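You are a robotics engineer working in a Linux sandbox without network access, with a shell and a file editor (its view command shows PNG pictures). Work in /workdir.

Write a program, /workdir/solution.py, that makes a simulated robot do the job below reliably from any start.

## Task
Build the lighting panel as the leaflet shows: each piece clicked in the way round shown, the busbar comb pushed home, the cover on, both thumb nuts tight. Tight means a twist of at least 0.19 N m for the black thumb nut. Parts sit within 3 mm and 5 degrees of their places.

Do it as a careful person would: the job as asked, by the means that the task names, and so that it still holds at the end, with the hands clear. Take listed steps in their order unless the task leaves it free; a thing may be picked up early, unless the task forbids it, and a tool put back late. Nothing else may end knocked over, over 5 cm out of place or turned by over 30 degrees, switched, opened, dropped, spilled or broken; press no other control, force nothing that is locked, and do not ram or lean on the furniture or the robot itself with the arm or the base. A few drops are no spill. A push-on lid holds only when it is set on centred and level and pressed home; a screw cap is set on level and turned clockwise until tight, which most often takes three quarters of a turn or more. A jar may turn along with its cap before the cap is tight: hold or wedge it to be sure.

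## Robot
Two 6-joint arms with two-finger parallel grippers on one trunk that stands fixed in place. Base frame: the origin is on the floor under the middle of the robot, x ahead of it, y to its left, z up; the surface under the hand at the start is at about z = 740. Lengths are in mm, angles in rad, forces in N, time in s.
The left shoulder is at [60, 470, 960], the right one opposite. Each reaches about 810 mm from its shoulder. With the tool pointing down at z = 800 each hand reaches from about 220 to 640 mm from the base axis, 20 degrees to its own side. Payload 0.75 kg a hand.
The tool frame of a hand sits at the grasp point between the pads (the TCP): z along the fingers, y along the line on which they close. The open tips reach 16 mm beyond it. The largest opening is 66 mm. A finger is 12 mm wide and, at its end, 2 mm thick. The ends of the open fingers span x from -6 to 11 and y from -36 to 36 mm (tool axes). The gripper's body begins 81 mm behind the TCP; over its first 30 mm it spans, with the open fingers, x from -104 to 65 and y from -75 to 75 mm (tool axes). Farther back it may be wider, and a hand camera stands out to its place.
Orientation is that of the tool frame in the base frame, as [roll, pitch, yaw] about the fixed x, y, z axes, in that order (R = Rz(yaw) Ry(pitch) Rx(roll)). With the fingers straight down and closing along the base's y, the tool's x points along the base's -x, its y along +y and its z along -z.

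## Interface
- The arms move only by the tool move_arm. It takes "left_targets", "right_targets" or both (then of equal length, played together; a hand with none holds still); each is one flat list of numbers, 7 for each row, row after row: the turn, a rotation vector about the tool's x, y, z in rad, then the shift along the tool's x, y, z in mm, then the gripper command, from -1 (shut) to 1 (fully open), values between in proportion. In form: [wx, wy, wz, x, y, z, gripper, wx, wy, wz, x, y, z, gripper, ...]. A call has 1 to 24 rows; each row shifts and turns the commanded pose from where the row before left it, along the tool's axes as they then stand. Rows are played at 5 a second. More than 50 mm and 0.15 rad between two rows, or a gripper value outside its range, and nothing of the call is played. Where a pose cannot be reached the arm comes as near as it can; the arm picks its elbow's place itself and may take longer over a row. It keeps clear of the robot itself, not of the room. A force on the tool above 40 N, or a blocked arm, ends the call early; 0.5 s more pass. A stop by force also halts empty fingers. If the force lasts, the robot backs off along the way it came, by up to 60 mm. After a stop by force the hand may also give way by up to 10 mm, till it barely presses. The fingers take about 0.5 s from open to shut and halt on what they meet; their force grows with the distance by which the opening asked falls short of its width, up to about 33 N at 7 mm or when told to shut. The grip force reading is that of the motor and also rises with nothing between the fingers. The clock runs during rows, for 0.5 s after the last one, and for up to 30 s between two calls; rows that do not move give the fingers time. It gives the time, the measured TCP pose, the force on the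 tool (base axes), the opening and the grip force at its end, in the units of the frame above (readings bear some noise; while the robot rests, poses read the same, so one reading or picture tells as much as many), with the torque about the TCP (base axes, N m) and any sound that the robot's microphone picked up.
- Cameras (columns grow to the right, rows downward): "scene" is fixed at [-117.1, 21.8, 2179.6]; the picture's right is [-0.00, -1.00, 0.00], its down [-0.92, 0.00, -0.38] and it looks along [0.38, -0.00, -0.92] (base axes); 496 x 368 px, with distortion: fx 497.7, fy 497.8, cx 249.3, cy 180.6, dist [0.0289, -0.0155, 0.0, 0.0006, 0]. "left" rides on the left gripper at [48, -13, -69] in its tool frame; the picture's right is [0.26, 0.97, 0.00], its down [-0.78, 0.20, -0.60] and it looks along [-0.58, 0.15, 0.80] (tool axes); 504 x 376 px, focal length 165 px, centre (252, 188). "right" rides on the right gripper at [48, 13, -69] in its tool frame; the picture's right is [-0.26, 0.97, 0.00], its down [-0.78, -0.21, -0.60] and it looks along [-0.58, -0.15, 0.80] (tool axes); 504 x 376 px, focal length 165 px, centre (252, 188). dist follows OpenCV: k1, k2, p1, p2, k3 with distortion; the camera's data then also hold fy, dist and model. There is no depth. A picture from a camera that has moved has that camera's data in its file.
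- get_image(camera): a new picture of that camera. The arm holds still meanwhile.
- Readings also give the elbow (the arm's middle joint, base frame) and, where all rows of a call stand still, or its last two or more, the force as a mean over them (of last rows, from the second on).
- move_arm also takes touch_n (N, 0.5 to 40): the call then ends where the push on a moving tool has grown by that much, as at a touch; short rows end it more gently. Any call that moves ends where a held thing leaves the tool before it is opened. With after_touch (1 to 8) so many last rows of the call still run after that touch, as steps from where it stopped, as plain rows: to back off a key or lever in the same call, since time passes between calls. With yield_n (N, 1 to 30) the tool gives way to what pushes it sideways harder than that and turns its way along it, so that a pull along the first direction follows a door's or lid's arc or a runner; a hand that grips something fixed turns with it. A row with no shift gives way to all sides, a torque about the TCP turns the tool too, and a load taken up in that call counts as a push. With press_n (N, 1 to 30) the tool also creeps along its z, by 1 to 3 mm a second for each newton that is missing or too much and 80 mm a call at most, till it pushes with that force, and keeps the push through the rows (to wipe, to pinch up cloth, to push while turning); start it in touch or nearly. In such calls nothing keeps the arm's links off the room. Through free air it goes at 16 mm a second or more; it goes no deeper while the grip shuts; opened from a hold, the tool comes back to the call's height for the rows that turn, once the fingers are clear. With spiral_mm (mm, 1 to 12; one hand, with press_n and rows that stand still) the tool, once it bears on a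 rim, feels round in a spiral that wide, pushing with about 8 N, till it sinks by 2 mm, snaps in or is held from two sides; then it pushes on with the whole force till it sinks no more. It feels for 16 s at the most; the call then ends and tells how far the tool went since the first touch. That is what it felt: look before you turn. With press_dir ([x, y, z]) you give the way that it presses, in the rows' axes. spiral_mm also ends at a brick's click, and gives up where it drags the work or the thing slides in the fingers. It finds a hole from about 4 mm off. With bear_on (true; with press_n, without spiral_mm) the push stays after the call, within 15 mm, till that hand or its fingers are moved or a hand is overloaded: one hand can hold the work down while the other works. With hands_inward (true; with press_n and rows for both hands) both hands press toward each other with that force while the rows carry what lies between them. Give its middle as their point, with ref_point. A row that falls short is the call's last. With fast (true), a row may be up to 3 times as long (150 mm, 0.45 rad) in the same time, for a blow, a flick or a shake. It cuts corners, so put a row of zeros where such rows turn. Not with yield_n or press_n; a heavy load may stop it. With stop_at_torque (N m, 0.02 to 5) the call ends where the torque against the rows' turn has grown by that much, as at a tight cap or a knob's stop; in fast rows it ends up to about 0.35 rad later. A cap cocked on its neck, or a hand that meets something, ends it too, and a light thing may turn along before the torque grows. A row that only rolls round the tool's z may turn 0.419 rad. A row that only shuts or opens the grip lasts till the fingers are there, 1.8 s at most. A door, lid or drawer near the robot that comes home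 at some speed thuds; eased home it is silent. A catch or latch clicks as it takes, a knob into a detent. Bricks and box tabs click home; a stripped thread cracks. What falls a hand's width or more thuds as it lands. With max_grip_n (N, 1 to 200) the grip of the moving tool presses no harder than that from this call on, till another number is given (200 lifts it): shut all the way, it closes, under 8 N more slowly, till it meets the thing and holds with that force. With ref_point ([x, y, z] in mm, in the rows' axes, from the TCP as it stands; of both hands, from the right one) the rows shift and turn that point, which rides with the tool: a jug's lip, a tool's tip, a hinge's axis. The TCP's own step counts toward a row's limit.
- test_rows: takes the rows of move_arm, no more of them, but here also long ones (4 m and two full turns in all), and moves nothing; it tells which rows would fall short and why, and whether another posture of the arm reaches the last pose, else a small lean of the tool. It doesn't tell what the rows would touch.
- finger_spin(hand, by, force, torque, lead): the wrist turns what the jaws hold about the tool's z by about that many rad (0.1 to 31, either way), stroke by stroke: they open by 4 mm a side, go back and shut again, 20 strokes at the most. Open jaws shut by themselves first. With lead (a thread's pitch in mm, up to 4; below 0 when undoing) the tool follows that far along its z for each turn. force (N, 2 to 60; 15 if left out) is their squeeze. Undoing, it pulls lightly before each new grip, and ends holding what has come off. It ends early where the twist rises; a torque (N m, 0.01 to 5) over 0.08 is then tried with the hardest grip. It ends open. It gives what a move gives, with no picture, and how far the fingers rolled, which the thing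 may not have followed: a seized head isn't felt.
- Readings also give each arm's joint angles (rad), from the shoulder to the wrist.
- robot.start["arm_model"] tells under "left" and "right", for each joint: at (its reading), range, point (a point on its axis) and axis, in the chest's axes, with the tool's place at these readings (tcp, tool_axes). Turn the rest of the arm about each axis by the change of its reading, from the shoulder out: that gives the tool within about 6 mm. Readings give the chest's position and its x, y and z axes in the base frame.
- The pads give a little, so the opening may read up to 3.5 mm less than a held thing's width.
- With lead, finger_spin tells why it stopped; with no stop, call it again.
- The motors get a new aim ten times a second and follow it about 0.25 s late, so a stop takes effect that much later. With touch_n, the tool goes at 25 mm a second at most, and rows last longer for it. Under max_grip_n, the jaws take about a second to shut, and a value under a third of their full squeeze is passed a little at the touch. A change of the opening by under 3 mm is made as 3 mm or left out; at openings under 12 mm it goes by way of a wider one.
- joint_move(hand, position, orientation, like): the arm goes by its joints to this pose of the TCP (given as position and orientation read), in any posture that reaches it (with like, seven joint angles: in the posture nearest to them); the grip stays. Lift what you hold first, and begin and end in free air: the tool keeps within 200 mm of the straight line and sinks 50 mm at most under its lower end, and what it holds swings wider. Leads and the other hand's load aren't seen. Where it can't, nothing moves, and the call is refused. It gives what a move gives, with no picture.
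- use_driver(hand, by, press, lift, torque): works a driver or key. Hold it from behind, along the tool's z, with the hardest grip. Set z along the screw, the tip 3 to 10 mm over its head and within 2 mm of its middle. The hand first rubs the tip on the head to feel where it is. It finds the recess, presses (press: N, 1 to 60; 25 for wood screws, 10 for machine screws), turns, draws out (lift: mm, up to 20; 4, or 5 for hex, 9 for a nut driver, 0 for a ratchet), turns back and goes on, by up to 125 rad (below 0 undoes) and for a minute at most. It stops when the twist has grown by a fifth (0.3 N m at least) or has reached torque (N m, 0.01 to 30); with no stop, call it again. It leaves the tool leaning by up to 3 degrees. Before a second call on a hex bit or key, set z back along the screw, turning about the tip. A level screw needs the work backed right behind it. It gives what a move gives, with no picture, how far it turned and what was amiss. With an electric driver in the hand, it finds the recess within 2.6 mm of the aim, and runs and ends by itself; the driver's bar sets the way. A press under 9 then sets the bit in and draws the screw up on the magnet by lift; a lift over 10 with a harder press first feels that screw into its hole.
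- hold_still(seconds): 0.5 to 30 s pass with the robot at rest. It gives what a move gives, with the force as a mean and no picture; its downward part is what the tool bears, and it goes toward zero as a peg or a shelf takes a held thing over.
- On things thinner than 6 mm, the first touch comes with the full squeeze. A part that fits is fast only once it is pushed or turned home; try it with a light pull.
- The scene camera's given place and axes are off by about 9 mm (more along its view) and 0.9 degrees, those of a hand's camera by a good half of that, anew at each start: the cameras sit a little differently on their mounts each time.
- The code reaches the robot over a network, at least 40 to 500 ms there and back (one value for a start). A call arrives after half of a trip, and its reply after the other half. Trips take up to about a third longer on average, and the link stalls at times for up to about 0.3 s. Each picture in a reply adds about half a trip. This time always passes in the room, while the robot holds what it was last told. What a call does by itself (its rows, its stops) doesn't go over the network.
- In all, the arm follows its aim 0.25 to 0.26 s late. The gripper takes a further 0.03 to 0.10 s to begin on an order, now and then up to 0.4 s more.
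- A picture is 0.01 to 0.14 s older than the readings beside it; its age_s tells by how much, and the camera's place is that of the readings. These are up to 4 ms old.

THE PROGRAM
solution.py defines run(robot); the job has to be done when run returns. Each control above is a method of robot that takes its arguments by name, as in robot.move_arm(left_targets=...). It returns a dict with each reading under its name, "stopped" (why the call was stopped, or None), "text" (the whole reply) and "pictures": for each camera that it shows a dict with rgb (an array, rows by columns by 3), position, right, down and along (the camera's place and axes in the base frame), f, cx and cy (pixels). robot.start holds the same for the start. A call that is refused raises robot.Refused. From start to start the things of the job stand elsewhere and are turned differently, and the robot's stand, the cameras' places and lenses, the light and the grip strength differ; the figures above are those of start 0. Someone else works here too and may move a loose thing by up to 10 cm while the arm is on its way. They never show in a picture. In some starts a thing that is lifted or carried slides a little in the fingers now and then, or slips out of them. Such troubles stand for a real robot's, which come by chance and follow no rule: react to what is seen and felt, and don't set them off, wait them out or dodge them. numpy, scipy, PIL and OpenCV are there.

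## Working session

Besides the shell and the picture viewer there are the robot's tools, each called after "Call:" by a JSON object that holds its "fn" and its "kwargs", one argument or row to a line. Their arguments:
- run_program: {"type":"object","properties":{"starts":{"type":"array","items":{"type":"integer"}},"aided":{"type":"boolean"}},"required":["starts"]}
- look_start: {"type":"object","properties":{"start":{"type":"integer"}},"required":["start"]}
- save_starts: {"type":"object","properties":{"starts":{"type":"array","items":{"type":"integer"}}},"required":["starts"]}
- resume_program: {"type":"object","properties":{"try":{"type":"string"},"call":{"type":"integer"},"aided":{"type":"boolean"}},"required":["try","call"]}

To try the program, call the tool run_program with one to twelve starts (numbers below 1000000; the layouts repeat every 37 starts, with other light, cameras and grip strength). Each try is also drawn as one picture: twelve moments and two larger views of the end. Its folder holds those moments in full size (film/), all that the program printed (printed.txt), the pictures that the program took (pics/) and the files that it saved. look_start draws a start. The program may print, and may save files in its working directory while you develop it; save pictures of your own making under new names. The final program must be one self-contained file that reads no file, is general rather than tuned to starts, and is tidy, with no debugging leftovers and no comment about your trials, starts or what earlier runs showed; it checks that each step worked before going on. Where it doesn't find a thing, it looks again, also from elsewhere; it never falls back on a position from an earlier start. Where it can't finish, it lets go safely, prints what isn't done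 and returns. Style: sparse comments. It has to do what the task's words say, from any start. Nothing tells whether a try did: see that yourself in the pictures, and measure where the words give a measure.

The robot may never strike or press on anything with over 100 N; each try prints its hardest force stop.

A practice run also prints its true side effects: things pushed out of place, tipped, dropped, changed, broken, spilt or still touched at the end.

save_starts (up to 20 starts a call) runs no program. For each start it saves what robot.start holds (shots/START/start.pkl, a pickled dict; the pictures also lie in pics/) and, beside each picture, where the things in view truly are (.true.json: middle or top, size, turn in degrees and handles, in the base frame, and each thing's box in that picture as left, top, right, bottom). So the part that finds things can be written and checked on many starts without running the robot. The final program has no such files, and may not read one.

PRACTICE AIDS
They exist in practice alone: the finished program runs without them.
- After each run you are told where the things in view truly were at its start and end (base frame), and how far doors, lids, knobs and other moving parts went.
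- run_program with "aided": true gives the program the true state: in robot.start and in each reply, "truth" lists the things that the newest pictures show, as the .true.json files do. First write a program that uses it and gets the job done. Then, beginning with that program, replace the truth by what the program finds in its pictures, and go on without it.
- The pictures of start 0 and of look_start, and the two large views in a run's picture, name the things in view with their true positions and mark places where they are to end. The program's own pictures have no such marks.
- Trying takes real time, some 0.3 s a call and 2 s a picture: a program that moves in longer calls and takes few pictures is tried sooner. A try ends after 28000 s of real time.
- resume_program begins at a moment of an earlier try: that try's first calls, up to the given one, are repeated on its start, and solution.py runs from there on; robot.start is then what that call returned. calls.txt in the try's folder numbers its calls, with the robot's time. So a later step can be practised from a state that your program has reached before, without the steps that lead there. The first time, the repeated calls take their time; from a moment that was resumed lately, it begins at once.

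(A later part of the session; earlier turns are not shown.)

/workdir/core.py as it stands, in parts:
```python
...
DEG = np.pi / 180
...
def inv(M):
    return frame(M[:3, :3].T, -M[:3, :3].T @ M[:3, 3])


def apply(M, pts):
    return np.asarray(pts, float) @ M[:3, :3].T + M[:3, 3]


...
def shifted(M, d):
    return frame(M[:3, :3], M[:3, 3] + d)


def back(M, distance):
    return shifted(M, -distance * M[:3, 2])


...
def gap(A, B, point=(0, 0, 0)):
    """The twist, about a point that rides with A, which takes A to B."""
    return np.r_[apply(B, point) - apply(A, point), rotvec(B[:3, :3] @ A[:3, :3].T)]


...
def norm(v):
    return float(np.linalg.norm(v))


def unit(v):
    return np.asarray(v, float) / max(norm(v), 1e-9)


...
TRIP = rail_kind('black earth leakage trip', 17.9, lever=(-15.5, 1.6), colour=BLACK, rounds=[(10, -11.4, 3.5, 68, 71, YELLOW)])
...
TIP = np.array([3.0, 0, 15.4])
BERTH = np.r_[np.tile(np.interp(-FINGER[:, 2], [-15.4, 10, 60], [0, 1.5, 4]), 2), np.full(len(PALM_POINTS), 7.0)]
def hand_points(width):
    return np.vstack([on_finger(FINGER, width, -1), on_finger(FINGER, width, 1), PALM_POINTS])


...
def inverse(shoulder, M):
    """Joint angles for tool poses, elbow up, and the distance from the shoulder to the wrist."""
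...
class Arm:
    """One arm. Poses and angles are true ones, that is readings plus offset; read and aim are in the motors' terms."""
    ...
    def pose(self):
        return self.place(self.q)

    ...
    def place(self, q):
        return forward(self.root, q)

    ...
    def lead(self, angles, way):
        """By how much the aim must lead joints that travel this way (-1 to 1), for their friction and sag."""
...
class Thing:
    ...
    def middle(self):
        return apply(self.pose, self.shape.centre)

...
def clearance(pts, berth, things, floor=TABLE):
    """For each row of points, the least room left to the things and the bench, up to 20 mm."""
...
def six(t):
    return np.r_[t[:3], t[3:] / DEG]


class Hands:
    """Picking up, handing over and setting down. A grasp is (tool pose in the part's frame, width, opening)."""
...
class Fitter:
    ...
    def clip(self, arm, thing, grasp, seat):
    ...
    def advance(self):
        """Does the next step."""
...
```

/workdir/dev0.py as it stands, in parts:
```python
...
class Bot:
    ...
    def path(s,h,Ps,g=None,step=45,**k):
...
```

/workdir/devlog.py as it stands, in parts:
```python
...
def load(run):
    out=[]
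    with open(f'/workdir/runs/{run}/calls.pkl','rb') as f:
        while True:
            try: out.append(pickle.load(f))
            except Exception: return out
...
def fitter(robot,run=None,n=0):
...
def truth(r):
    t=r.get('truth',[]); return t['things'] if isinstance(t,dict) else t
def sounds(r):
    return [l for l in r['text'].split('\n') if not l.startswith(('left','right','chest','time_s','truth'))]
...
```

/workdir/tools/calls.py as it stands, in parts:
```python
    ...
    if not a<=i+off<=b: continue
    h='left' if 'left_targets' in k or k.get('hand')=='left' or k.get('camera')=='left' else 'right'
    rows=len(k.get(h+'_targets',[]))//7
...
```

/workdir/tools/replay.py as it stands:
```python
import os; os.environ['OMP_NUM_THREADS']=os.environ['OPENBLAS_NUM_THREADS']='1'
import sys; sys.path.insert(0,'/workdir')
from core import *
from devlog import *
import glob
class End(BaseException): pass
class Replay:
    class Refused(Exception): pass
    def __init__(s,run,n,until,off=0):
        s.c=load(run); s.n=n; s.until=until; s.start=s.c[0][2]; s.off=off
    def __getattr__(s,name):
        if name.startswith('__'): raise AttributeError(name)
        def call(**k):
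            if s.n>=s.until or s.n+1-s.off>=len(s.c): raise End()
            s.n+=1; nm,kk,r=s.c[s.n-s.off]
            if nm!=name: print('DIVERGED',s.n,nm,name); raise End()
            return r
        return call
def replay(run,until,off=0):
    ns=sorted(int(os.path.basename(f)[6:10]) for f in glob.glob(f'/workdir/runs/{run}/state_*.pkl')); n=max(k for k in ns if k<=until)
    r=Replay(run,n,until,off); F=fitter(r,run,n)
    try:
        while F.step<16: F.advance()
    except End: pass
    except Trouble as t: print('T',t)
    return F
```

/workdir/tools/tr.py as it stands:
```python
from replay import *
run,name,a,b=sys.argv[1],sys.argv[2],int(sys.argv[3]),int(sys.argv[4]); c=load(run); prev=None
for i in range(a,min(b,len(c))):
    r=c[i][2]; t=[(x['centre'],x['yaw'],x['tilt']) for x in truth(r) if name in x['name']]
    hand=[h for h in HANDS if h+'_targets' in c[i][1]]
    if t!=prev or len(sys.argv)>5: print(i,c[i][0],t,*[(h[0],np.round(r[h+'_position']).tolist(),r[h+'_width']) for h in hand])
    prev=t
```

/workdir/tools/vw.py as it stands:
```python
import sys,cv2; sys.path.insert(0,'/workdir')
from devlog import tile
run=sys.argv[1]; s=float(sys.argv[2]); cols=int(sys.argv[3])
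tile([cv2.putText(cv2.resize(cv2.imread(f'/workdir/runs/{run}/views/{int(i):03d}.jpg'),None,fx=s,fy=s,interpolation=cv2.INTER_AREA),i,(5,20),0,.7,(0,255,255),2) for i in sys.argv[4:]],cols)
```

```bash
cd /workdir; grep -n "step 1 " -A60 runs/050_start3/log.txt | cut -c1-150 | head -40; grep -n "step 3 " -A200 runs/050_start6/log.txt | cut -c1-150 | head -90
```

```text
35: == step 1 green earth bar call 85 view 8 cpu 29
36-  drag inf call 85
37-   look 0.53 [2177.5    0.7    0.7    1. ] [ 3.2  0.3 -1.9 -0.   0.1 -0.3] inf
38-   drag [-80.   0.   0.] [0.7 0.  3.6 0.  0.1 0.2] [ 4.  -0.5 11.3]
39-   dragged [-91.6   2.3 -10.3  -0.    2.8   0.2] [ 8.1  0.1 -2.5]
40-   forget green earth bar [614.3 427.5 748. ]
41-  drag inf call 95
42-   look 0.55 [2206.3    0.7    0.7    1. ] [ 1.1  1.1 -0.6  0.   0.  -0.5] inf
43-   drag [-80.   0.   0.] [-1.5 -0.9  0.8 -0.   0.2 -0.2] [-6.2 -0.6  8.3]
44-   dragged [-90.3  -1.8 -11.3   0.3   2.   -0.8] [ 6.5  0.6 -1.9]
45-   forget green earth bar [622.8 425.1 748. ]
46-  drag inf call 106
47-   look 0.51 [1935.9    0.6    0.6    1. ] [ 0.2  0.1 -2.1 -0.   0.1 -0.1] inf
48-   drag [-80.   0.   0.] [ 1.1  0.1  3.4 -0.2 -0.1  0.1] [-2.1 -0.1  9.4]
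49-   dragged [-88.    3.1  -9.8   0.2   2.4  -0. ] [ 6.3 -0.4 -1.4]
50-   forget green earth bar [626.  428.4 748. ]
51-  drag inf call 117
52-   look 0.5 [1747.9    0.6    0.6    1. ] [ 3.9 -0.3 -1.9 -0.   0.1 -0.3] inf
53-   drag [-80.   0.   0.] [0.4 0.5 2.6 0.2 0.4 0.4] [-7.6  0.   9.1]
54-   dragged [-89.    3.1  -9.8   0.4   2.7   0.3] [ 6.9  0.8 -0.8]
55-   forget green earth bar [629.7 428.7 748. ]
56-  drag inf call 127
57-   look 0.51 [1719.     0.6    0.6    1. ] [ 3.6 -0.3 -2.   0.   0.1  0.1] inf
58-   drag [-80.   0.   0.] [ 0.8  0.5  3.1  0.1 -0.1  0.1] [-3.1  0.3  9. ]
59-   dragged [-88.4   2.2 -10.    0.5   2.1   0.2] [ 5.3 -0.3 -1.9]
60-   forget green earth bar [634.5 427.9 748. ]
61-   forget green earth bar [723.  427.8 748. ]
62-  trouble at call 137
63-Setback: found no way to bring the green earth bar.
64-   forget green earth bar [727.1 427.5 748. ]
65-  trouble at call 143
66-Setback: found no way to bring the green earth bar.
67-   forget green earth bar [727.1 426.9 748. ]
68-  trouble at call 149
69-Setback: found no way to bring the green earth bar.
70-FAILED  recent call last):
71-. File "solution.py", line 13, in run
72-.   F.advance(); save(F.bench,'_%d'%F.step); nv=dump_views(nv)
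73-.   ~~~~~~~~~^^
74-. File "/workdir/core.py", line 2482, in advance
105: == step 3 black earth leakage trip call 259 view 25 cpu 71
106-  takeR passL setL takeL fitL 210 cost 9.89 call 259 tilt 15.0 room 97.65
107-   look 0.82 [10968.6     0.9     0.9     1. ] [ 0.1  0.8 -0.5  0.3  0.1 -0. ] 517.1
108-   near [ 0.1 -0.6 -0.4  0.1  0.1 -0.2] [0. 0. 0. 0. 0. 0.]
109-   in width 43.4 44.0
110-   held 0.62 0.62 0.62 [ 0.   0.2  0.5  0.2 -0.3 -0.1] 43.4 334.71
111-  passL setL takeL fitL 139 cost 8.23 call 269 tilt 48.82 room 59.88
112-  trouble at call 270
113-Setback: the black earth leakage trip slipped.
114-   forget black earth leakage trip [ 416.7 -206.2  854.1]
115-  takeR passL fitL 75 cost 5.32 call 279 tilt 0.0 room 12.62
116-   look 0.55 [5255.7    0.8    0.7    1. ] [ 0.5 -0.1 -1.1 -0.1  0.1 -0. ] 174.86
117-   near [ 0.7  0.4  1.   0.  -0.1 -0. ] [0. 0. 0. 0. 0. 0.]
118-   in width 35.0 35.8
119-   wide 12.02 11.32
120-   held 0.33 0.32 0.33 [ 0.   0.2 -0.2 -0.1 -0.5  0.3] 35.0 196.21
121-  passL fitL 40 cost 4.24 call 286 tilt 45.07 room 65.44
122-   wide 6.11 7.08
123-   held 0.23 0.24 0.23 [-0.2 -0.7  0.1 -0.5 -0.3 -0.5] 35.0 149.79
124-   near [11.4 23.9  9.7  0.7  0.1  1.6] [ 7.7 -7.9 -3.7 -0.6  0.1 -0.9]
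125-   in width 59.0 45.0
126-  trouble at call 294
127-Setback: the fingers missed the black earth leakage trip.
128-   forget black earth leakage trip [ 581.5 -228.6  795.4]
129-  takeR passL setL takeL fitL 157 cost 11.96 call 311 tilt 30.0 room 79.87
130-   look 0.63 [4939.1    0.8    0.6    1. ] [-0.4  0.  -0.2 -0.1  0.  -0.2] 1595.1
131-   near [ 0.7  1.   1.1 -0.   0.6  0.4] [0. 0. 0. 0. 0. 0.]
132-   in width 35.3 35.8
133-   wide 48.17 48.37
134-   held 0.42 0.42 0.42 [-0.1 -0.1  0.1  0.5  0.2  0.3] 35.3 5802.48
135-  passL setL takeL fitL 216 cost 11.19 call 321 tilt 48.48 room 39.22
136-   wide 29.41 29.11
137-   held 0.42 0.42 0.42 [-0.1 -0.   0.3  0.5 -0.4 -0.1] 35.3 8426.87
138-   near [ 8.6 22.7  9.9  0.6 -0.1  1.3] [ 7.5 -7.3 -2.  -0.5 -0.5 -0.4]
139-   in width 59.3 44.0
140-  trouble at call 329
141-Setback: the fingers missed the black earth leakage trip.
142-   wide 62.4 63.92
143-   held 0.49 0.49 0.49 [-0.2  0.4 -6.9  1.4  1.5  0.4] 35.0 12570.59
144-   down 3 [ 3.4 -1.2  0.  -0.1 -0.5  0.2] [-2.3 -1.1 10.2]
145-  takeR passL setL takeL fitL 153 cost 12.09 call 339 tilt 15.0 room 84.26
146-   look 0.62 [5418.9    0.8    0.7    1. ] [-0.2 -0.3 -0.3 -0.1 -0.1 -0.2] 12570.59
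147-   near [-0.5  0.   0.4 -0.   0.  -0.1] [0. 0. 0. 0. 0. 0.]
148-   in width 35.3 35.8
149-   wide 43.26 44.78
150-   held 0.38 0.38 0.38 [ 0.3 -0.3  0.4 -0.2 -0.   0.2] 35.3 16477.88
151-  passL setL takeL fitL 218 cost 11.52 call 347 tilt 48.83 room 56.68
152-   wide 32.94 32.98
153-   held 0.4 0.4 0.4 [ 0.   0.1 -0.1  0.8  0.4  0.1] 35.3 18700.87
154-   near [ 6.  20.2  9.9  0.6  0.1  1. ] [ 5.9 -5.3 -2.4 -0.3 -0.2 -0.5]
155-   in width 59.3 44.0
156-  trouble at call 354
157-Setback: the fingers missed the black earth leakage trip.
158-   wide 42.72 43.62
159-   held 0.38 0.38 0.38 [ 0.2 -0.  -0.1 -0.3 -0.4  0.2] 35.3 22461.18
160-   down 3 [-0.1  0.4 -0.4  0.   0.2  0.1] [-2.3  0.5  5.2]
161-  takeR passL setL takeL fitL 153 cost 12.11 call 364 tilt 15.0 room 99.25
162-   look 0.61 [5671.3    0.8    0.7    1. ] [-1.7 -0.4 -0.5  0.2 -0.1 -0.2] 22461.18
163-   near [-0.4  0.6 -0.6 -0.2 -0.   0. ] [0. 0. 0. 0. 0. 0.]
164-   in width 35.3 35.8
165-   wide 49.45 48.22
166-   held 0.39 0.39 0.39 [ 0.3  0.2 -0.  -0.2  0.1 -0.1] 35.3 26695.96
167-  passL setL takeL fitL 214 cost 11.55 call 372 tilt 46.86 room 56.19
168-   wide 31.72 30.48
169-   held 0.39 0.37 0.39 [ 0.1 -0.   0.3  0.1 -0.7 -0.6] 35.3 29229.56
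170-   near [ 5.5 19.2  9.1  0.7  0.3  1. ] [ 4.  -3.5 -2.  -0.3 -0.1 -0.2]
171-   in width 59.3 44.0
172-  trouble at call 379
173-Setback: the fingers missed the black earth leakage trip.
174-   wide 56.27 59.15
175-   held 0.43 0.43 0.43 [-0.9 -1.7 -5.3 -0.1 -0.5  0.2] 35.0 33427.45
176-   down 1 [ 2.6  1.4  0.9  0.3 -0.3  0.1] [ 0.4  0.1 -0.8]
177-  takeR passL setL takeL fitL 157 cost 12.22 call 387 tilt 30.0 room 67.88
178-   look 0.63 [5075.     0.8    0.7    1. ] [ 1.5  0.6 -0.6  0.2 -0.   1.3] 33427.45
179-   near [-0.6  0.4 -0.1  0.2  0.2  0.5] [0. 0. 0. 0. 0. 0.]
180-   in width 35.3 35.8
181-   wide 46.42 46.38
182-   held 0.4 0.4 0.4 [ 0.2  0.   0.2 -0.5  0.1  0. ] 35.3 37784.57
183-  passL setL takeL fitL 220 cost 11.45 call 395 tilt 52.22 room 48.33
184-   wide 30.87 29.57
185-   held 0.4 0.4 0.4 [ 0.2  0.   0.6  0.2 -1.   0.1] 35.3 41096.46
186-   near [ 7.4 22.   7.9  0.6 -0.1  1. ] [ 5.  -4.6 -1.8 -0.4 -0.3 -0.4]
187-   in width 59.3 44.0
188-  trouble at call 404
189-Setback: the fingers missed the black earth leakage trip.
190-   wide 46.91 47.14
191-   held 0.41 0.39 0.41 [-0.3 -0.2 -0.3 -0.1  0.7 -0.3] 35.3 45215.58
192-   down 3 [ 1.4 -0.2  0.1 -0.1  0.8 -0.2] [-6.4 -2.3  4.5]
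193-  takeR passL setL takeL fitL 143 cost 12.23 call 414 tilt 15.0 room 66.76
194-   look 0.64 [5260.9    0.8    0.7    1. ] [-1.3 -1.5 -0.2  0.  -0.   0.4] 45215.58
```

```bash
cd /workdir; export OMP_NUM_THREADS=1 OPENBLAS_NUM_THREADS=1; sed -n '593,597p;603,611p' runs/050_start13/log.txt; python - <<'E'
import sys; sys.path.insert(0,'tools')
from replay import *
c=load('050_start13')
for i in list(range(1480,1489))+list(range(1556,1570)): 
    n,k,r=c[i]; t=np.reshape(k.get('right_targets',np.zeros(7)),(-1,7))
    print(i,n,len(t),t.sum(0)[:6].round(2),r.get('right_width'),r.get('right_position'),np.round(r.get('right_joint angles',0),2),[s[:200] for s in sounds(r)[:2]] if i in (1566,1567) else '')
E
```

```text
   stroke 36 [ 7.8 10.2 13.2] 23.2 [-1.  -1.3 -0. ]
   stroke 37 [ 4.9 10.1 10.9] 23.2 [-1.  -1.1 -0.9]
   stroke 38 [ 9.1  6.5 12.6] 23.2 [-1.3 -1.3 -1.4]
   stroke 39 [ 5.9 11.6 12.2] 23.2 [-0.9 -0.7 -0.7]
  trouble at call 1488
   stroke 0 [9.3 5.5 7. ] 23.2 [-1.   0.6  6.9]
   stroke 1 [8.  5.9 9.9] 23.0 [ 0.5  3.2 10.8]
   stroke 2 [12.3 11.3  8.2] 23.3 [-1.5  0.2 -1.9]
   stroke 3 [10.4  8.5 11.4] 23.6 [-1.6  0.2 -0.2]
   stroke 4 [12.  12.4 11.3] 24.2 [-1.3  0.1 -1.1]
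   stroke 5 [11.4  4.8  8.1] 24.5 [-1.3 -0.1 -2. ]
   stroke 6 [ 9.8  2.6 11. ] 23.2 [-1.7 -0.9 -2.2]
   stroke 7 [22.  35.2 38.1] 23.2 [-0.5 -1.1 -2.2]
   stroke 8 [35.2 38.1 37.5] 23.8 [0.9 0.5 5. ]
1480 move_arm 2 [0. 0. 0. 0. 0. 0.] 34.2 [475.6, -60.5, 822.0] [ 0.75  0.98  0.    0.77  0.07  1.36 -0.36] 
1481 move_arm 5 [ 0.    0.   -0.95  0.    0.    0.  ] 34.2 [474.2, -61.3, 822.2] [ 0.75  0.98  0.    0.77  0.08  1.37 -1.3 ] 
1482 move_arm 4 [ 0.    0.   -0.01 -2.88 -2.31 -1.  ] 34.2 [477.1, -58.6, 829.6] [ 0.75  0.99  0.    0.74  0.08  1.38 -1.3 ] 
1483 move_arm 4 [ 0.    0.    0.    1.4  -0.62 -3.29] 34.2 [477.9, -58.2, 833.2] [ 0.75  0.99  0.    0.72  0.08  1.4  -1.3 ] 
1484 move_arm 4 [ 0.    0.    0.    0.47  1.69 -0.82] 34.2 [477.0, -59.1, 829.8] [ 0.75  0.99  0.    0.74  0.08  1.39 -1.3 ] 
1485 move_arm 1 [0. 0. 0. 0. 0. 0.] 0.0 [477.5, -59.4, 829.0] [ 0.75  0.99  0.    0.74  0.07  1.38 -1.3 ] 
1486 move_arm 2 [-0.    0.    0.   -2.39 -2.9  -2.36] 0.0 [479.1, -57.8, 836.2] [ 0.75  0.99  0.    0.71  0.07  1.41 -1.3 ] 
1487 move_arm 2 [0. 0. 0. 0. 0. 0.] 34.0 [479.6, -57.6, 835.4] [ 0.75  0.99  0.    0.72  0.07  1.4  -1.3 ] 
1488 move_arm 8 [  0.02  -0.     0.01   0.92  -4.15 -57.76] 34.0 [479.1, -60.2, 875.9] [ 0.75  0.97  0.    0.62  0.07  1.53 -1.3 ] 
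1556 move_arm 3 [0.   0.   0.07 0.   0.   0.  ] 23.2 [476.1, -61.9, 814.8] [ 0.77  1.1   0.    0.56  0.01  1.53 -0.6 ] 
1557 move_arm 2 [0. 0. 0. 0. 0. 0.] 34.1 [476.3, -61.9, 814.9] [ 0.77  1.1   0.    0.56  0.01  1.53 -0.59] 
1558 move_arm 4 [ 0.    0.   -0.66  0.    0.    0.  ] 34.1 [476.9, -62.0, 816.2] [ 0.77  1.11  0.    0.55  0.01  1.54 -1.23] 
1559 move_arm 4 [ 0.    0.   -0.01 -3.62 -1.01 -2.62] 34.1 [478.3, -60.3, 821.0] [ 0.77  1.11  0.    0.53  0.01  1.55 -1.24] 
1560 move_arm 4 [ 0.    0.    0.   -2.5   0.21 -5.32] 34.1 [479.2, -59.3, 827.6] [ 0.77  1.12  0.    0.49  0.01  1.58 -1.24] 
1561 move_arm 4 [ 0.    0.    0.   -0.04  2.11  3.19] 34.1 [478.4, -60.0, 822.0] [ 0.77  1.11  0.    0.53  0.01  1.55 -1.24] 
1562 move_arm 1 [0. 0. 0. 0. 0. 0.] 23.8 [477.5, -60.3, 821.9] [ 0.77  1.11  0.    0.53  0.01  1.55 -1.24] 
1563 move_arm 3 [0.   0.   0.07 0.   0.   0.  ] 23.8 [477.5, -60.4, 822.0] [ 0.77  1.11  0.    0.53  0.    1.55 -1.2 ] 
1564 move_arm 2 [-0.    0.01 -0.01  2.36 -3.24 -3.03] 23.8 [477.8, -60.0, 822.1] [ 0.78  1.12  0.    0.5   0.    1.57 -1.19] 
1565 move_arm 2 [0. 0. 0. 0. 0. 0.] 33.8 [477.8, -60.4, 822.1] [ 0.78  1.12  0.    0.51  0.    1.57 -1.19] 
1566 move_arm 8 [ -0.01   0.01   0.01   1.76   1.58 -36.18] 33.8 [479.2, -60.1, 850.9] [ 0.78  1.18  0.    0.28 -0.    1.74 -1.19] []
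1567 move_arm 7 [  0.     0.     0.     0.75   1.67 -29.94] 33.8 [475.8, -63.5, 856.2] [ 0.78  1.17  0.    0.29 -0.    1.76 -1.19] []
1568 move_arm 7 [  0.     0.     0.     0.93   2.26 -29.9 ] 33.8 [475.3, -64.2, 863.8] [ 0.78  1.16  0.    0.28 -0.    1.78 -1.19] 
1569 move_arm 7 [  0.     0.     0.     0.9    2.2  -29.91] 33.8 [474.1, -65.4, 881.5] [ 0.78  1.13  0.    0.29 -0.    1.8  -1.19] 
```

```bash
cd /workdir; export OMP_NUM_THREADS=1 OPENBLAS_NUM_THREADS=1; python tools/tr.py 050_start6 "trip" 318 332 all;  python tools/tr.py 050_start3 "earth bar" 85 106; head -8 runs/050_start6/log.txt | cut -c1-200; python tools/vw.py 050_start6 0.5 2 31 32 33 34
```

```text
318 move_arm [([580.0, -259.0, 778.0], -3.0, 0)] ('r', [583.0, -266.0, 778.0], 49.9)
319 move_arm [([580.0, -260.0, 779.0], -3.0, 0)] ('r', [582.0, -266.0, 777.0], 35.3)
320 move_arm [([579.0, -260.0, 800.0], -2.0, 1)] ('r', [581.0, -267.0, 800.0], 35.3)
321 get_image [([579.0, -260.0, 801.0], -2.0, 1)]
322 move_arm [([382.0, 1.0, 947.0], 72.0, 50)] ('r', [391.0, -1.0, 949.0], 35.3)
323 get_image [([382.0, 1.0, 947.0], 72.0, 50)]
324 move_arm [([381.0, 1.0, 948.0], 72.0, 50)] ('l', [207.0, 108.0, 1042.0], 59.5)
325 move_arm [([381.0, 1.0, 948.0], 72.0, 50)] ('l', [357.0, 124.0, 1010.0], 59.5)
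326 move_arm [([381.0, 1.0, 948.0], 72.0, 50)] ('l', [360.0, 70.0, 960.0], 59.5)
327 move_arm [([388.0, -6.0, 947.0], 72.0, 50)] ('l', [368.0, 55.0, 946.0], 59.3)
328 move_arm [([388.0, -6.0, 946.0], 72.0, 49)] ('l', [368.0, 55.0, 946.0], 59.3)
329 move_arm [([380.0, 0.0, 948.0], 73.0, 50)] ('l', [360.0, 68.0, 964.0], 59.5)
330 move_arm [([380.0, 0.0, 949.0], 73.0, 50)] ('l', [96.0, 129.0, 1059.0], 59.5)
331 move_arm [([380.0, 0.0, 949.0], 73.0, 50)] ('l', [56.0, 234.0, 1112.0], 59.5)
85 move_arm [([707.0, 422.0, 748.0], -88.0, 90)] ('l', [497.0, 178.0, 813.0], 24.2)
90 move_arm [([708.0, 422.0, 748.0], -88.0, 90)] ('l', [702.0, 425.0, 772.0], 0.0)
91 move_arm [([712.0, 422.0, 748.0], -88.0, 90)] ('l', [611.0, 428.0, 758.0], 0.0)
101 move_arm [([713.0, 422.0, 748.0], -88.0, 90)] ('l', [700.0, 433.0, 770.0], 0.0)
102 move_arm [([716.0, 422.0, 748.0], -88.0, 90)] ('l', [612.0, 433.0, 758.0], 0.0)
   forget white blanking piece [ 459.5 -203.   774. ]
  16 things, shift [-2.56 -3.17  0.28], bad [('blue neutral bar', 'blue neutral bar', array([16., -9., -0.]))]
 == step 0 blue neutral bar call 91 view 0 cpu 48
  takeL passR passL fitL 325 cost 9.86 call 91 tilt 0.0 room 76.4
   look 0.48 [2326.6    0.7    0.7    1. ] [-11.2   6.4  -0.7   0.    0.1  -0.1] inf
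   near [ 0.4  0.7 -0.9  0.2  0.7 -0.3] [0. 0. 0. 0. 0. 0.]
   in width 25.0 26.0
   held 0.59 0.59 0.59 [-0.  -0.3 -1.   1.   0.1 -0.4] 25.0 inf
```

View /workdir/v/a.png

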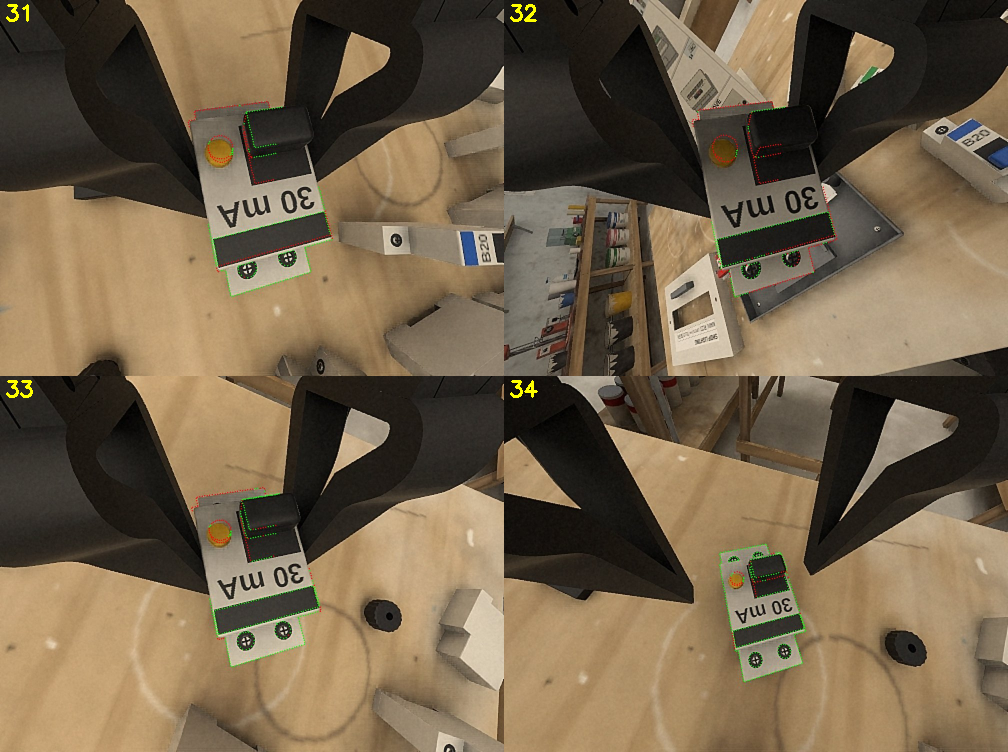

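```bash
cd /workdir; cat tools/replay.py; cat src/60_sight.py; cp core.py core_050.py
```

```text
import os; os.environ['OMP_NUM_THREADS']=os.environ['OPENBLAS_NUM_THREADS']='1'
import sys; sys.path.insert(0,'/workdir')
from core import *
from devlog import *
import glob
class End(BaseException): pass
class Replay:
    class Refused(Exception): pass
    def __init__(s,run,n,until,off=0):
        s.c=load(run); s.n=n; s.until=until; s.start=s.c[0][2]; s.off=off
    def __getattr__(s,name):
        if name.startswith('__'): raise AttributeError(name)
        def call(**k):
            if s.n>=s.until or s.n+1-s.off>=len(s.c): raise End()
            s.n+=1; nm,kk,r=s.c[s.n-s.off]
            if nm!=name: print('DIVERGED',s.n,nm,name); raise End()
            return r
        return call
def replay(run,until,off=0):
    ns=sorted(int(os.path.basename(f)[6:10]) for f in glob.glob(f'/workdir/runs/{run}/state_*.pkl')); n=max(k for k in ns if k<=until)
    r=Replay(run,n,until,off); F=fitter(r,run,n)
    try:
        while F.step<16: F.advance()
    except End: pass
    except Trouble as t: print('T',t)
    return F
# ---------------------------------------------------------------- calibration

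DOWN = np.diag([-1.0, 1, -1])


def upright(x, y, yaw):
    return frame(rot(Z * yaw), (x, y, TABLE))


def plan_view(view, z=TABLE, cell=3.0):
    """The picture laid flat on the bench: colours, whether each cell is in view, and the cells' places."""
    places = np.moveaxis(np.mgrid[150:950:cell, -850:850:cell], 0, -1)
    px, depth = view.project(np.dstack([places, np.full(places.shape[:2], z)]))
    return view.sample(px), view.free(px) & (depth > 0), places


def white_balance(view):
    """Gains that give the bench its usual colour."""
    rgb, seen, places = plan_view(view, cell=8.0)
    rgb = rgb[seen & (places[..., 0] > 250) & (places[..., 0] < 750) & (np.abs(places[..., 1]) < 600)]
    if len(rgb) < 50:
        return None
    rgb = rgb[rgb.sum(1) > 0.75 * np.percentile(rgb.sum(1), 75)]
    warmth = np.log((rgb[:, 0] + 1) / (rgb[:, 2] + 1))
    return WOOD / np.median(rgb[warmth > np.percentile(warmth, 70) - 0.15], axis=0)


class Survey:
    """Least squares for the offsets of the joints and shoulders and the base's pose, from sightings of the base."""

    SIGMA = np.r_[np.tile(np.r_[np.array([0.8, 0.4, 0.5, 2.5, 2.5, 3]) * DEG, 4, 4, 2], 2), 200, 200, 0.5]

    def __init__(self, arms, mounts):
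        self.arms, self.mounts, self.sightings = arms, mounts, []
        self.start = np.r_[np.zeros(18), 430, 0, -np.pi / 2]
        self.x, self.cov = self.start.copy(), np.diag(self.SIGMA ** 2)

    @property
    def base(self):
        return upright(*self.x[18:])

    def camera(self, hand, angles, x=None):
        x = (self.x if x is None else x)[9 * HANDS.index(hand):]
        return forward(self.arms[hand].shoulder + x[6:9], angles + x[:6]) @ self.mounts[hand]

    def miss(self, hand, angles, seen, x):
        return gap(upright(*x[18:]), self.camera(hand, angles, x) @ seen, BASE.centre)

    def slope(self, *sighting):
        r = self.miss(*sighting, self.x)
        return r, np.array([(self.miss(*sighting, self.x + d) - r) * 1e5 for d in np.eye(len(self.x)) * 1e-5]).T

    def play(self, view):
        """What the model leaves out, as a covariance of the base's apparent pose."""
        A = carry(view.pose[:3, 3], apply(self.base, BASE.centre))
        return A @ spread(1.0, 0.25) @ A.T

    def doubt(self, view):
        _, J = self.slope(view.hand, view.angles, inv(view.pose) @ self.base)
        return J @ self.cov @ J.T + self.play(view)

    def add(self, view, fit):
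        noise = np.linalg.inv(fit.info / 4 + np.linalg.inv(spread(100, 30))) + self.play(view)
        self.sightings.append(((view.hand, view.angles, inv(view.pose) @ fit.pose), np.linalg.inv(noise)))
        for again in range(4):
            H = np.diag(self.SIGMA ** -2)
            g = H @ (self.x - self.start)
            for sighting, W in self.sightings:
                r, J = self.slope(*sighting)
                W = W / (1 + (r @ W @ r / 40 if again > 1 else 0))
                H, g = H + J.T @ W @ J, g + J.T @ W @ r
            self.cov = np.linalg.inv(H)
            self.x = self.x - self.cov @ g
        for k, hand in enumerate(HANDS):
            arm = self.arms[hand]
            arm.offset, arm.root = self.x[9 * k:9 * k + 6], arm.shoulder + self.x[9 * k + 6:9 * k + 9]


def find_base(view):
    """The dark tray on the bench."""
    rgb, seen, places = plan_view(view, TABLE + 10)
    dark = (rgb[..., 0] < 140) & (rgb[..., 0] < 1.15 * rgb[..., 2] + 5) & seen & (places[..., 0] > 260)
    score = 2.2 * cv2.blur(dark.astype(np.float32), (95, 65)) - cv2.blur(dark.astype(np.float32), (125, 95))
    middle = places.reshape(-1, 2)[(score * (places[..., 0] < 700)).argmax()]
    guesses = sweep(view, BASE, [upright(*middle, a * DEG) for a in range(-130, -49, 4)], 40)
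    fits = [Fit(view, BASE, pose, spread((6, 6, 15), (2, 2, 2.5))) for _, pose in guesses]
    return max((f for f in fits if f.share > 0.35 and f.support > 120), key=lambda f: f.support, default=None)


def attitudes(tilts=(0, 15, 30, 45), yaws=12):
    """Tool orientations that point more or less down."""
    leans = [rot(tilt * DEG * np.array([np.cos(a), np.sin(a), 0])) for tilt in tilts for a in np.arange(8 if tilt else 1) * np.pi / 4]
    return np.array([lean @ rot(Z * 2 * np.pi * k / yaws) @ DOWN for lean in leans for k in range(yaws)])


def viewpoints(mount, target, distance, Rs, rise=0.5):
    """Tool poses from which the camera shows the target clear of the fingers."""
    M = np.tile(np.eye(4), (len(Rs), 1, 1))
    M[:, :3, :3] = Rs
    M[:, :3, 3] = target - Rs @ apply(mount, distance * unit([0, -rise, 1]))
    return M
```

```bash
cd /workdir; export OMP_NUM_THREADS=1 OPENBLAS_NUM_THREADS=1; cat > /tmp/h.py <<'E'
import sys; sys.path.insert(0,'/workdir/tools')
from replay import *
import core
core.say=lambda *a:None
run=sys.argv[1]; c=load(run)
orig=Hands.inspect
def insp(self,arm):
    try: return orig(self,arm)
    finally:
        n=self.bench.robot.n; th=arm.load
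        T=[t for t in truth(c[n][2]) if t['name']==th.kind.name]
        if T and th.middle[2]>900:
            t=min(T,key=lambda t:norm(th.middle-t['centre']))
            print(n,arm.hand[0],th.kind.name[:12],'belief-truth',(th.middle-t['centre']).round(1),'q',(arm.q/DEG).round())
Hands.inspect=insp
ns=sorted(int(os.path.basename(f)[6:10]) for f in glob.glob(f'/workdir/runs/{run}/state_*.pkl'))
r=Replay(run,ns[0],int(sys.argv[2])); F=fitter(r,run,ns[0])
s=F.bench.survey; print(run,'L',(s.x[:6]/DEG).round(1),s.x[6:9].round(1),'R',(s.x[9:15]/DEG).round(1),s.x[15:18].round(1),len(s.sightings))
try:
    while F.step<16: F.advance()
except End: pass
E
python /tmp/h.py 050_start6 330 | grep -v Setback; python /tmp/h.py 050_start2 400 | grep -v Setback
```

```text
050_start6 L [-0.5  0.1  0.1  0.2 -1.4 -7.9] [-1.  -1.4 -0.5] R [-0.1  0.1 -0.1 -0.9  1.9 -0.5] [ 1.   1.3 -0.5] 12
104 l blue neutral belief-truth [-0.2 -4.3 -0.6] q [-44.  22.  93. -50.  41.  79.]
115 r blue neutral belief-truth [-0.4  0.4 -1.9] q [ 44.  20.  92.  51.  42. -80.]
117 r blue neutral belief-truth [-0.2 -1.2 -2.2] q [44. 20. 92. 46. 44. 14.]
129 l blue neutral belief-truth [-1.5 -4.5 -4. ] q [ -45.   23.   89.  -46.   42. -108.]
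155 l green earth  belief-truth [-0.7 -4.4 -1.5] q [-43.  21.  94. -49.  42.  78.]
167 r green earth  belief-truth [-0.4 -3.  -1.5] q [ 43.  20.  95.  51.  42. 101.]
169 r green earth  belief-truth [-0.2 -2.8 -1.3] q [42. 21. 93. 56. 43.  7.]
180 l green earth  belief-truth [-0.3 -4.6 -0.6] q [ -44.   22.   94.  -57.   38. -110.]
211 r red main swi belief-truth [-1.3 -2.9 -0.4] q [46. 25. 88. 47. 41. 46.]
223 l red main swi belief-truth [-1.1 -3.4 -0.9] q [-46.  18.  98. -49.  39. -13.]
289 r black earth  belief-truth [-0.7 -3.6 -1.6] q [ 45.  23.  90.  47.  42. -75.]
323 r black earth  belief-truth [-0.6 -2.4 -0.6] q [44. 25. 90. 54. 41. 22.]
050_start2 L [ 0.1  0.1  0.  -0.3  2.  -1.7] [-0.2  0.9 -0.7] R [-0.3  0.2  0.2  1.4  1.1  3.2] [ 0.2 -1.   0. ] 12
92 l blue neutral belief-truth [-5.8 -0.5 -0.8] q [ -45.   23.   89.  -36.   45. -114.]
104 r blue neutral belief-truth [-5.5  0.4 -1.7] q [ 45.  21.  87.  39.  46. -66.]
106 r blue neutral belief-truth [-5.1  0.9 -1.8] q [45. 20. 91. 46. 43. 17.]
118 l blue neutral belief-truth [-6.9  0.1 -0.9] q [-45.  23.  89. -47.  43. -90.]
146 l green earth  belief-truth [-5.6 -0.7 -1.2] q [ -45.   23.   89.  -36.   46. -116.]
158 r green earth  belief-truth [-5.2  1.2 -1.6] q [ 45.  22.  86.  35.  48. 117.]
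160 r green earth  belief-truth [-5.1  1.7 -1.5] q [42. 22. 92. 56. 43. 10.]
172 l green earth  belief-truth [-6.6  0.5 -1.5] q [ -44.   23.   92.  -58.   41. -106.]
202 r red main swi belief-truth [-5.9  0.8 -1.3] q [40. 25. 93. 59. 41. 30.]
213 l red main swi belief-truth [-6.7  1.5  0.1] q [-46.  25.  91. -56.  39.   6.]
```

```bash
cd /workdir; export OMP_NUM_THREADS=1 OPENBLAS_NUM_THREADS=1; sed -n 1,50p src/45_hand.py; cat > /tmp/h.py <<'E'
import sys; sys.path.insert(0,'/workdir/tools')
from replay import *
import core
core.say=lambda *a:None
F=replay('050_start6',326); b=F.bench; L,R=b.arms['left'],b.arms['right']; th=R.load
g=F.grasps(TRIP); G=g.pose[216]; print(G.round(2),g.opening[216]); print('giver',inv(R.hold).round(2))
print('at45',six(gap(back(th.pose@G,45),L.pose,TIP)))
for d in (45,30,22,17,10,0):
    P=apply(back(G,d),hand_points(g.opening[216])); Q=apply(inv(R.hold),hand_points(R.width))
    D=np.linalg.norm(P[:,None]-Q,axis=2)-BERTH[:,None]-BERTH
    i,j=np.unravel_index(D.argmin(),D.shape)
    print(d,clearance(P[None],BERTH,[(TRIP.shape,np.eye(4))],-1e3),D.min(),hand_points(59)[i],hand_points(35)[j])
c=load('050_start6')
for i in (325,326,327): print(np.reshape(c[i][1]['left_targets'],(-1,7)).round(2), c[i][2]['left_ft_force'])
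E
python /tmp/h.py
```

```text
# ---------------------------------------------------------------- the hand and its camera
# Finger points are in tool axes, with y counted outward from the jaw.

BLADE = np.array([(8.6, 2.4, 15.4), (7, 0, 15.4), (-0.9, 0, 15.4), (-0.9, 2.4, 15.4), (-26, 7, -54), (21, 31, -52),
                  (-24, 31, -52), (17, 6, -57)])
HEEL = np.array([(x, y, z) for x, z in ((19, -39), (25, -47), (25, -58), (22, -75), (-22, -75), (-22, -60)) for y in (7, 30)])
OUTLINE = np.array([[(15.9, 17.42, -20), (8.57, 2.37, 15.36)], [(-0.85, -0.07, 15.3), (-22.93, 6.08, -45)],
                    [(7.02, 0, 15.36), (-0.85, -0.07, 15.3)]])


def on_finger(pts, width, side):
    return (pts + Y * width / 2) * [1, side, 1]


def finger_points():
    z = np.array([15.4, 12, 8, 4, 0, -5, -10, -16, -23, -30, -38, -46, -55, -65, -75])
    x0, x1, y0, y1 = (np.interp(-z, [-15.4, 20, 45, 60, 81], v) for v in
                      ([-1.5, -14.5, -23, -26, -22], [8.6, 16, 23, 25, 22], [0, 3.5, 6, 7, 7], [2.6, 17.4, 28, 31, 30]))
    return np.concatenate([np.c_[x0 + a * (x1 - x0), y0 + b * (y1 - y0), z] for a in (0, 0.5, 1) for b in (0, 1)])


FINGER = finger_points()
PALM = Shape([(-25, 20, -75, 75, -100, -81, BLACK), (-104, -58, -23, 23, -136, -97, BLACK), (-60, -15, -23, 23, -145, -100, BLACK),
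              (18, 66, -26, 26, -98, -72, BLACK), (-32, 32, -32, 32, -220, -115, BLACK)])
PALM_POINTS = skin(PALM, 16)
TIP = np.array([3.0, 0, 15.4])
BERTH = np.r_[np.tile(np.interp(-FINGER[:, 2], [-15.4, 10, 60], [0, 1.5, 4]), 2), np.full(len(PALM_POINTS), 7.0)]


def hand_points(width):
    return np.vstack([on_finger(FINGER, width, -1), on_finger(FINGER, width, 1), PALM_POINTS])


def hide_fingers(view, mount, width):
    for side, hull in itertools.product(BOTH, (BLADE, HEEL)):
        q = apply(inv(mount), on_finger(hull, width, side))
        px = q[:, :2] / np.maximum(q[:, 2:], 2) * view.f + view.centre
        cv2.fillConvexPoly(view.hidden, cv2.convexHull(np.rint(px).astype(np.int32)), 1)
    view.hidden = cv2.dilate(view.hidden, np.ones((5, 5), np.uint8))


def find_mount(shots, nominal):
    """The camera's pose in the tool frame, from the fingers' outlines in (picture, opening) pairs."""
    views = [(View(picture, nominal), width) for picture, width in shots]
    for view, _ in views:
        view.grey = cv2.GaussianBlur(view.raw.mean(2), (0, 0), 0.6)

    def drawn(view, width, side, x):
        view.pose = twisted(nominal, x, nominal[:3, 3])
        a, b = np.swapaxes(view.project(on_finger(OUTLINE, width, side))[0], 0, 1)
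Setback: the black earth leakage trip slipped.
Setback: the fingers missed the black earth leakage trip.
[[ 0.26  0.   -0.97  4.44]
 [-0.97  0.   -0.26 36.05]
 [ 0.    1.   -0.   22.  ]
 [ 0.    0.    0.    1.  ]] 58.0
giver [[ 0.01  1.   -0.02 -0.2 ]
 [ 0.87  0.    0.5  -4.65]
 [ 0.5  -0.02 -0.87 34.86]
 [ 0.    0.    0.    1.  ]]
at45 [ 1.65  4.61 -5.46  0.58  0.44  0.3 ]
45 [16.84] 31.30655460321832 [ 8.6 29.5 15.4] [12.86 28.63 -5.  ]
30 [7.01] 26.848443279676673 [ 8.6 29.5 15.4] [12.86 19.52 -5.  ]
22 [6.8] 24.963302287271645 [10.15 30.23  8.  ] [12.86 19.52 -5.  ]
17 [5.64] 23.7816185359296 [10.98 30.63  4.  ] [12.86 19.52 -5.  ]
10 [3.81] 22.26480243549116 [11.82 31.02  0.  ] [12.86 19.52 -5.  ]
0 [1.2] 20.0552110856745 [ 16.84  33.3  -23.  ] [ 13.91  30.72 -10.  ]
[[  0.02   0.02  -0.12  -5.31 -10.69  -0.48   0.76]
 [  0.02   0.02  -0.12  -4.52 -11.31  -0.66   0.76]
 [  0.02   0.02  -0.12  -3.66 -11.88  -0.83   0.76]
 [  0.02   0.02  -0.12  -2.73 -12.37  -0.99   0.76]
 [  0.02   0.03  -0.12  -1.74 -12.8   -1.14   0.76]
 [  0.02   0.03  -0.12  -0.69 -13.14  -1.29   0.76]
 [  0.02   0.03  -0.12   0.41 -13.4   -1.42   0.76]
 [  0.02   0.03  -0.12   1.55 -13.56  -1.55   0.76]
 [  0.01   0.03  -0.12   2.72 -13.62  -1.66   0.76]
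 [  0.01   0.03  -0.11   3.91 -13.57  -1.77   0.76]
 [  0.01   0.03  -0.1    4.5  -11.72  -1.6    0.76]
 [  0.01   0.02  -0.06   3.05  -6.37  -0.89   0.76]
 [  0.     0.01  -0.03   1.86  -3.48  -0.49   0.76]
 [  0.     0.01  -0.02   1.08  -1.91  -0.27   0.76]
 [  0.     0.     0.     0.     0.     0.     0.76]
 [  0.     0.     0.     0.     0.     0.     0.76]
 [  0.     0.     0.     0.     0.     0.     0.76]] [-1.9, 1.0, 0.6]
[[ 0.   -0.01  0.02  0.62  2.22  7.43  0.76]
 [-0.    0.    0.    1.1   0.87 17.23  0.76]
 [-0.    0.    0.    1.08  0.89 17.96  0.76]
 [-0.    0.    0.    0.88  0.76 15.71  0.76]
 [-0.    0.    0.    0.45  0.41  8.73  0.76]
 [-0.    0.    0.    0.26  0.23  4.85  0.76]
 [-0.    0.    0.    0.12  0.12  2.7   0.76]
 [ 0.    0.    0.    0.    0.    0.    0.76]
 [ 0.    0.    0.    0.    0.    0.    0.76]
 [ 0.    0.    0.    0.    0.    0.    0.76]] [-4.4, 3.2, 0.4]
[[ 0.   -0.   -0.01 -1.49 -3.53 11.95  0.76]
 [-0.    0.    0.    0.98  1.93  8.48  0.76]
 [-0.    0.    0.    0.56  1.06  4.71  0.76]
 [-0.    0.    0.    0.28  0.59  2.62  0.76]
 [ 0.    0.    0.    0.    0.    0.    0.76]
 [ 0.    0.    0.    0.    0.    0.    0.76]
 [ 0.    0.    0.    0.    0.    0.    0.76]] [-4.4, 9.0, 3.1]
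```

```bash
cd /workdir; export OMP_NUM_THREADS=1 OPENBLAS_NUM_THREADS=1; cat > /tmp/h.py <<'E'
import sys; sys.path.insert(0,'/workdir/tools')
from replay import *
import core
core.say=lambda *a:None
orig=Arm.nudge; rec=[]
def nudge(self,goal,point,**o):
    before, aim = self.read, self.aim
    low, high = self.lead(before, -np.ones(6)), self.lead(before, np.ones(6)); m0=goal-apply(self.pose,point); lag=inverse(self.shoulder,aim)[0]-before
    for it in range(90):
        angles = inverse(self.shoulder, aim)[0]
        miss = goal - apply(self.place(np.clip(before, angles - high, angles - low) + self.offset), point)
        if norm(miss) < 0.15: break
        aim = shifted(aim, unit(miss) * max(0.2, 0.5 * norm(miss)))
    a0=self.aim
    orig(self,goal,point,**o)
    rec.append((self.robot.n,it,norm(miss),norm(m0),norm(goal-apply(self.pose,point)),before[2]))
    if 1478<self.robot.n<1486 or 1556<self.robot.n: print(self.robot.n,'it',it,'pred',miss.round(1),'miss0',m0.round(1),'shift',(aim-a0)[:3,3].round(1),'after',(goal-apply(self.pose,point)).round(1),'\n   low',(low/DEG).round(2),'lag',(lag/DEG).round(2),'high',(high/DEG).round(2),'\n   moved',((self.read-before)/DEG).round(2),'lag after',((inverse(self.shoulder,self.aim)[0]-self.read)/DEG).round(2))
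Arm.nudge=nudge
F=replay('050_start13',1565)
r=np.array(rec); print(len(r),'nonconv',(r[:,1]==89).sum(),'res',np.percentile(r[:,4],[50,75,90,99]))
E
python /tmp/h.py
```

```text
Setback: the fingers missed the black thumb nut.
1483 it 10 pred [-0.  0.  0.] miss0 [-1.1 -1.6 -7. ] shift [ 1.2 -1.3  3.2] after [ -2.   -2.1 -10.6] 
   low [-0.2  -2.11 -0.86 -0.07 -0.03 -0.24] lag [-0.06 -1.69  1.48  0.14 -1.65 -0.54] high [ 0.2  -0.63 -0.18  0.13  0.17  0.24] 
   moved [-0.03  0.13 -0.94 -0.01  0.82 -0.08] lag after [-0.21 -1.97  2.12  0.15 -2.   -0.61]
1484 it 8 pred [0. 0. 0.] miss0 [ -2.   -2.1 -10.6] shift [-1.3 -1.3  0.7] after [-1.  -1.1 -7.2] 
   low [-0.21 -2.8  -0.17 -0.05 -0.71 -0.61] lag [-0.21 -1.97  2.12  0.15 -2.   -0.61] high [ 0.19 -1.32  1.2   0.15 -1.2  -0.13] 
   moved [ 0.02 -0.1   0.84 -0.07 -0.6  -0.02] lag after [-0.24 -2.53  2.4   0.23 -1.87 -0.63]
Setback: the nut did not get tight.
1560 it 7 pred [-0.  0.  0.] miss0 [-1.7 -0.5 -4.1] shift [-1.2  2.2  5.3] after [ -2.7  -1.6 -10.7] 
   low [-0.2  -2.12 -0.86 -0.1  -0.01 -0.24] lag [ 0.04 -2.28  2.05  0.11 -1.68 -0.5 ] high [ 0.2  -0.64 -0.18  0.1   0.19  0.24] 
   moved [ 0.02  0.39 -2.03 -0.04  1.54  0.03] lag after [ 0.25 -2.45  2.64  0.15 -2.   -0.29]
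1561 it 5 pred [-0.  -0.  -0.1] miss0 [ -2.7  -1.6 -10.7] shift [-2.  -0.9 -3.2] after [-1.9 -0.8 -5.1] 
   low [-0.15 -2.45 -0.17 -0.05 -0.7  -0.29] lag [ 0.25 -2.45  2.64  0.15 -2.   -0.29] high [ 0.25 -1.65  1.2   0.15 -1.18  0.19] 
   moved [ 0.02 -0.7   2.45 -0.04 -1.86  0.01] lag after [ 0.31 -2.74  2.73  0.19 -1.7  -0.24]
46 nonconv 0 res [ 4.12  7.32  9.08 11.67]
```

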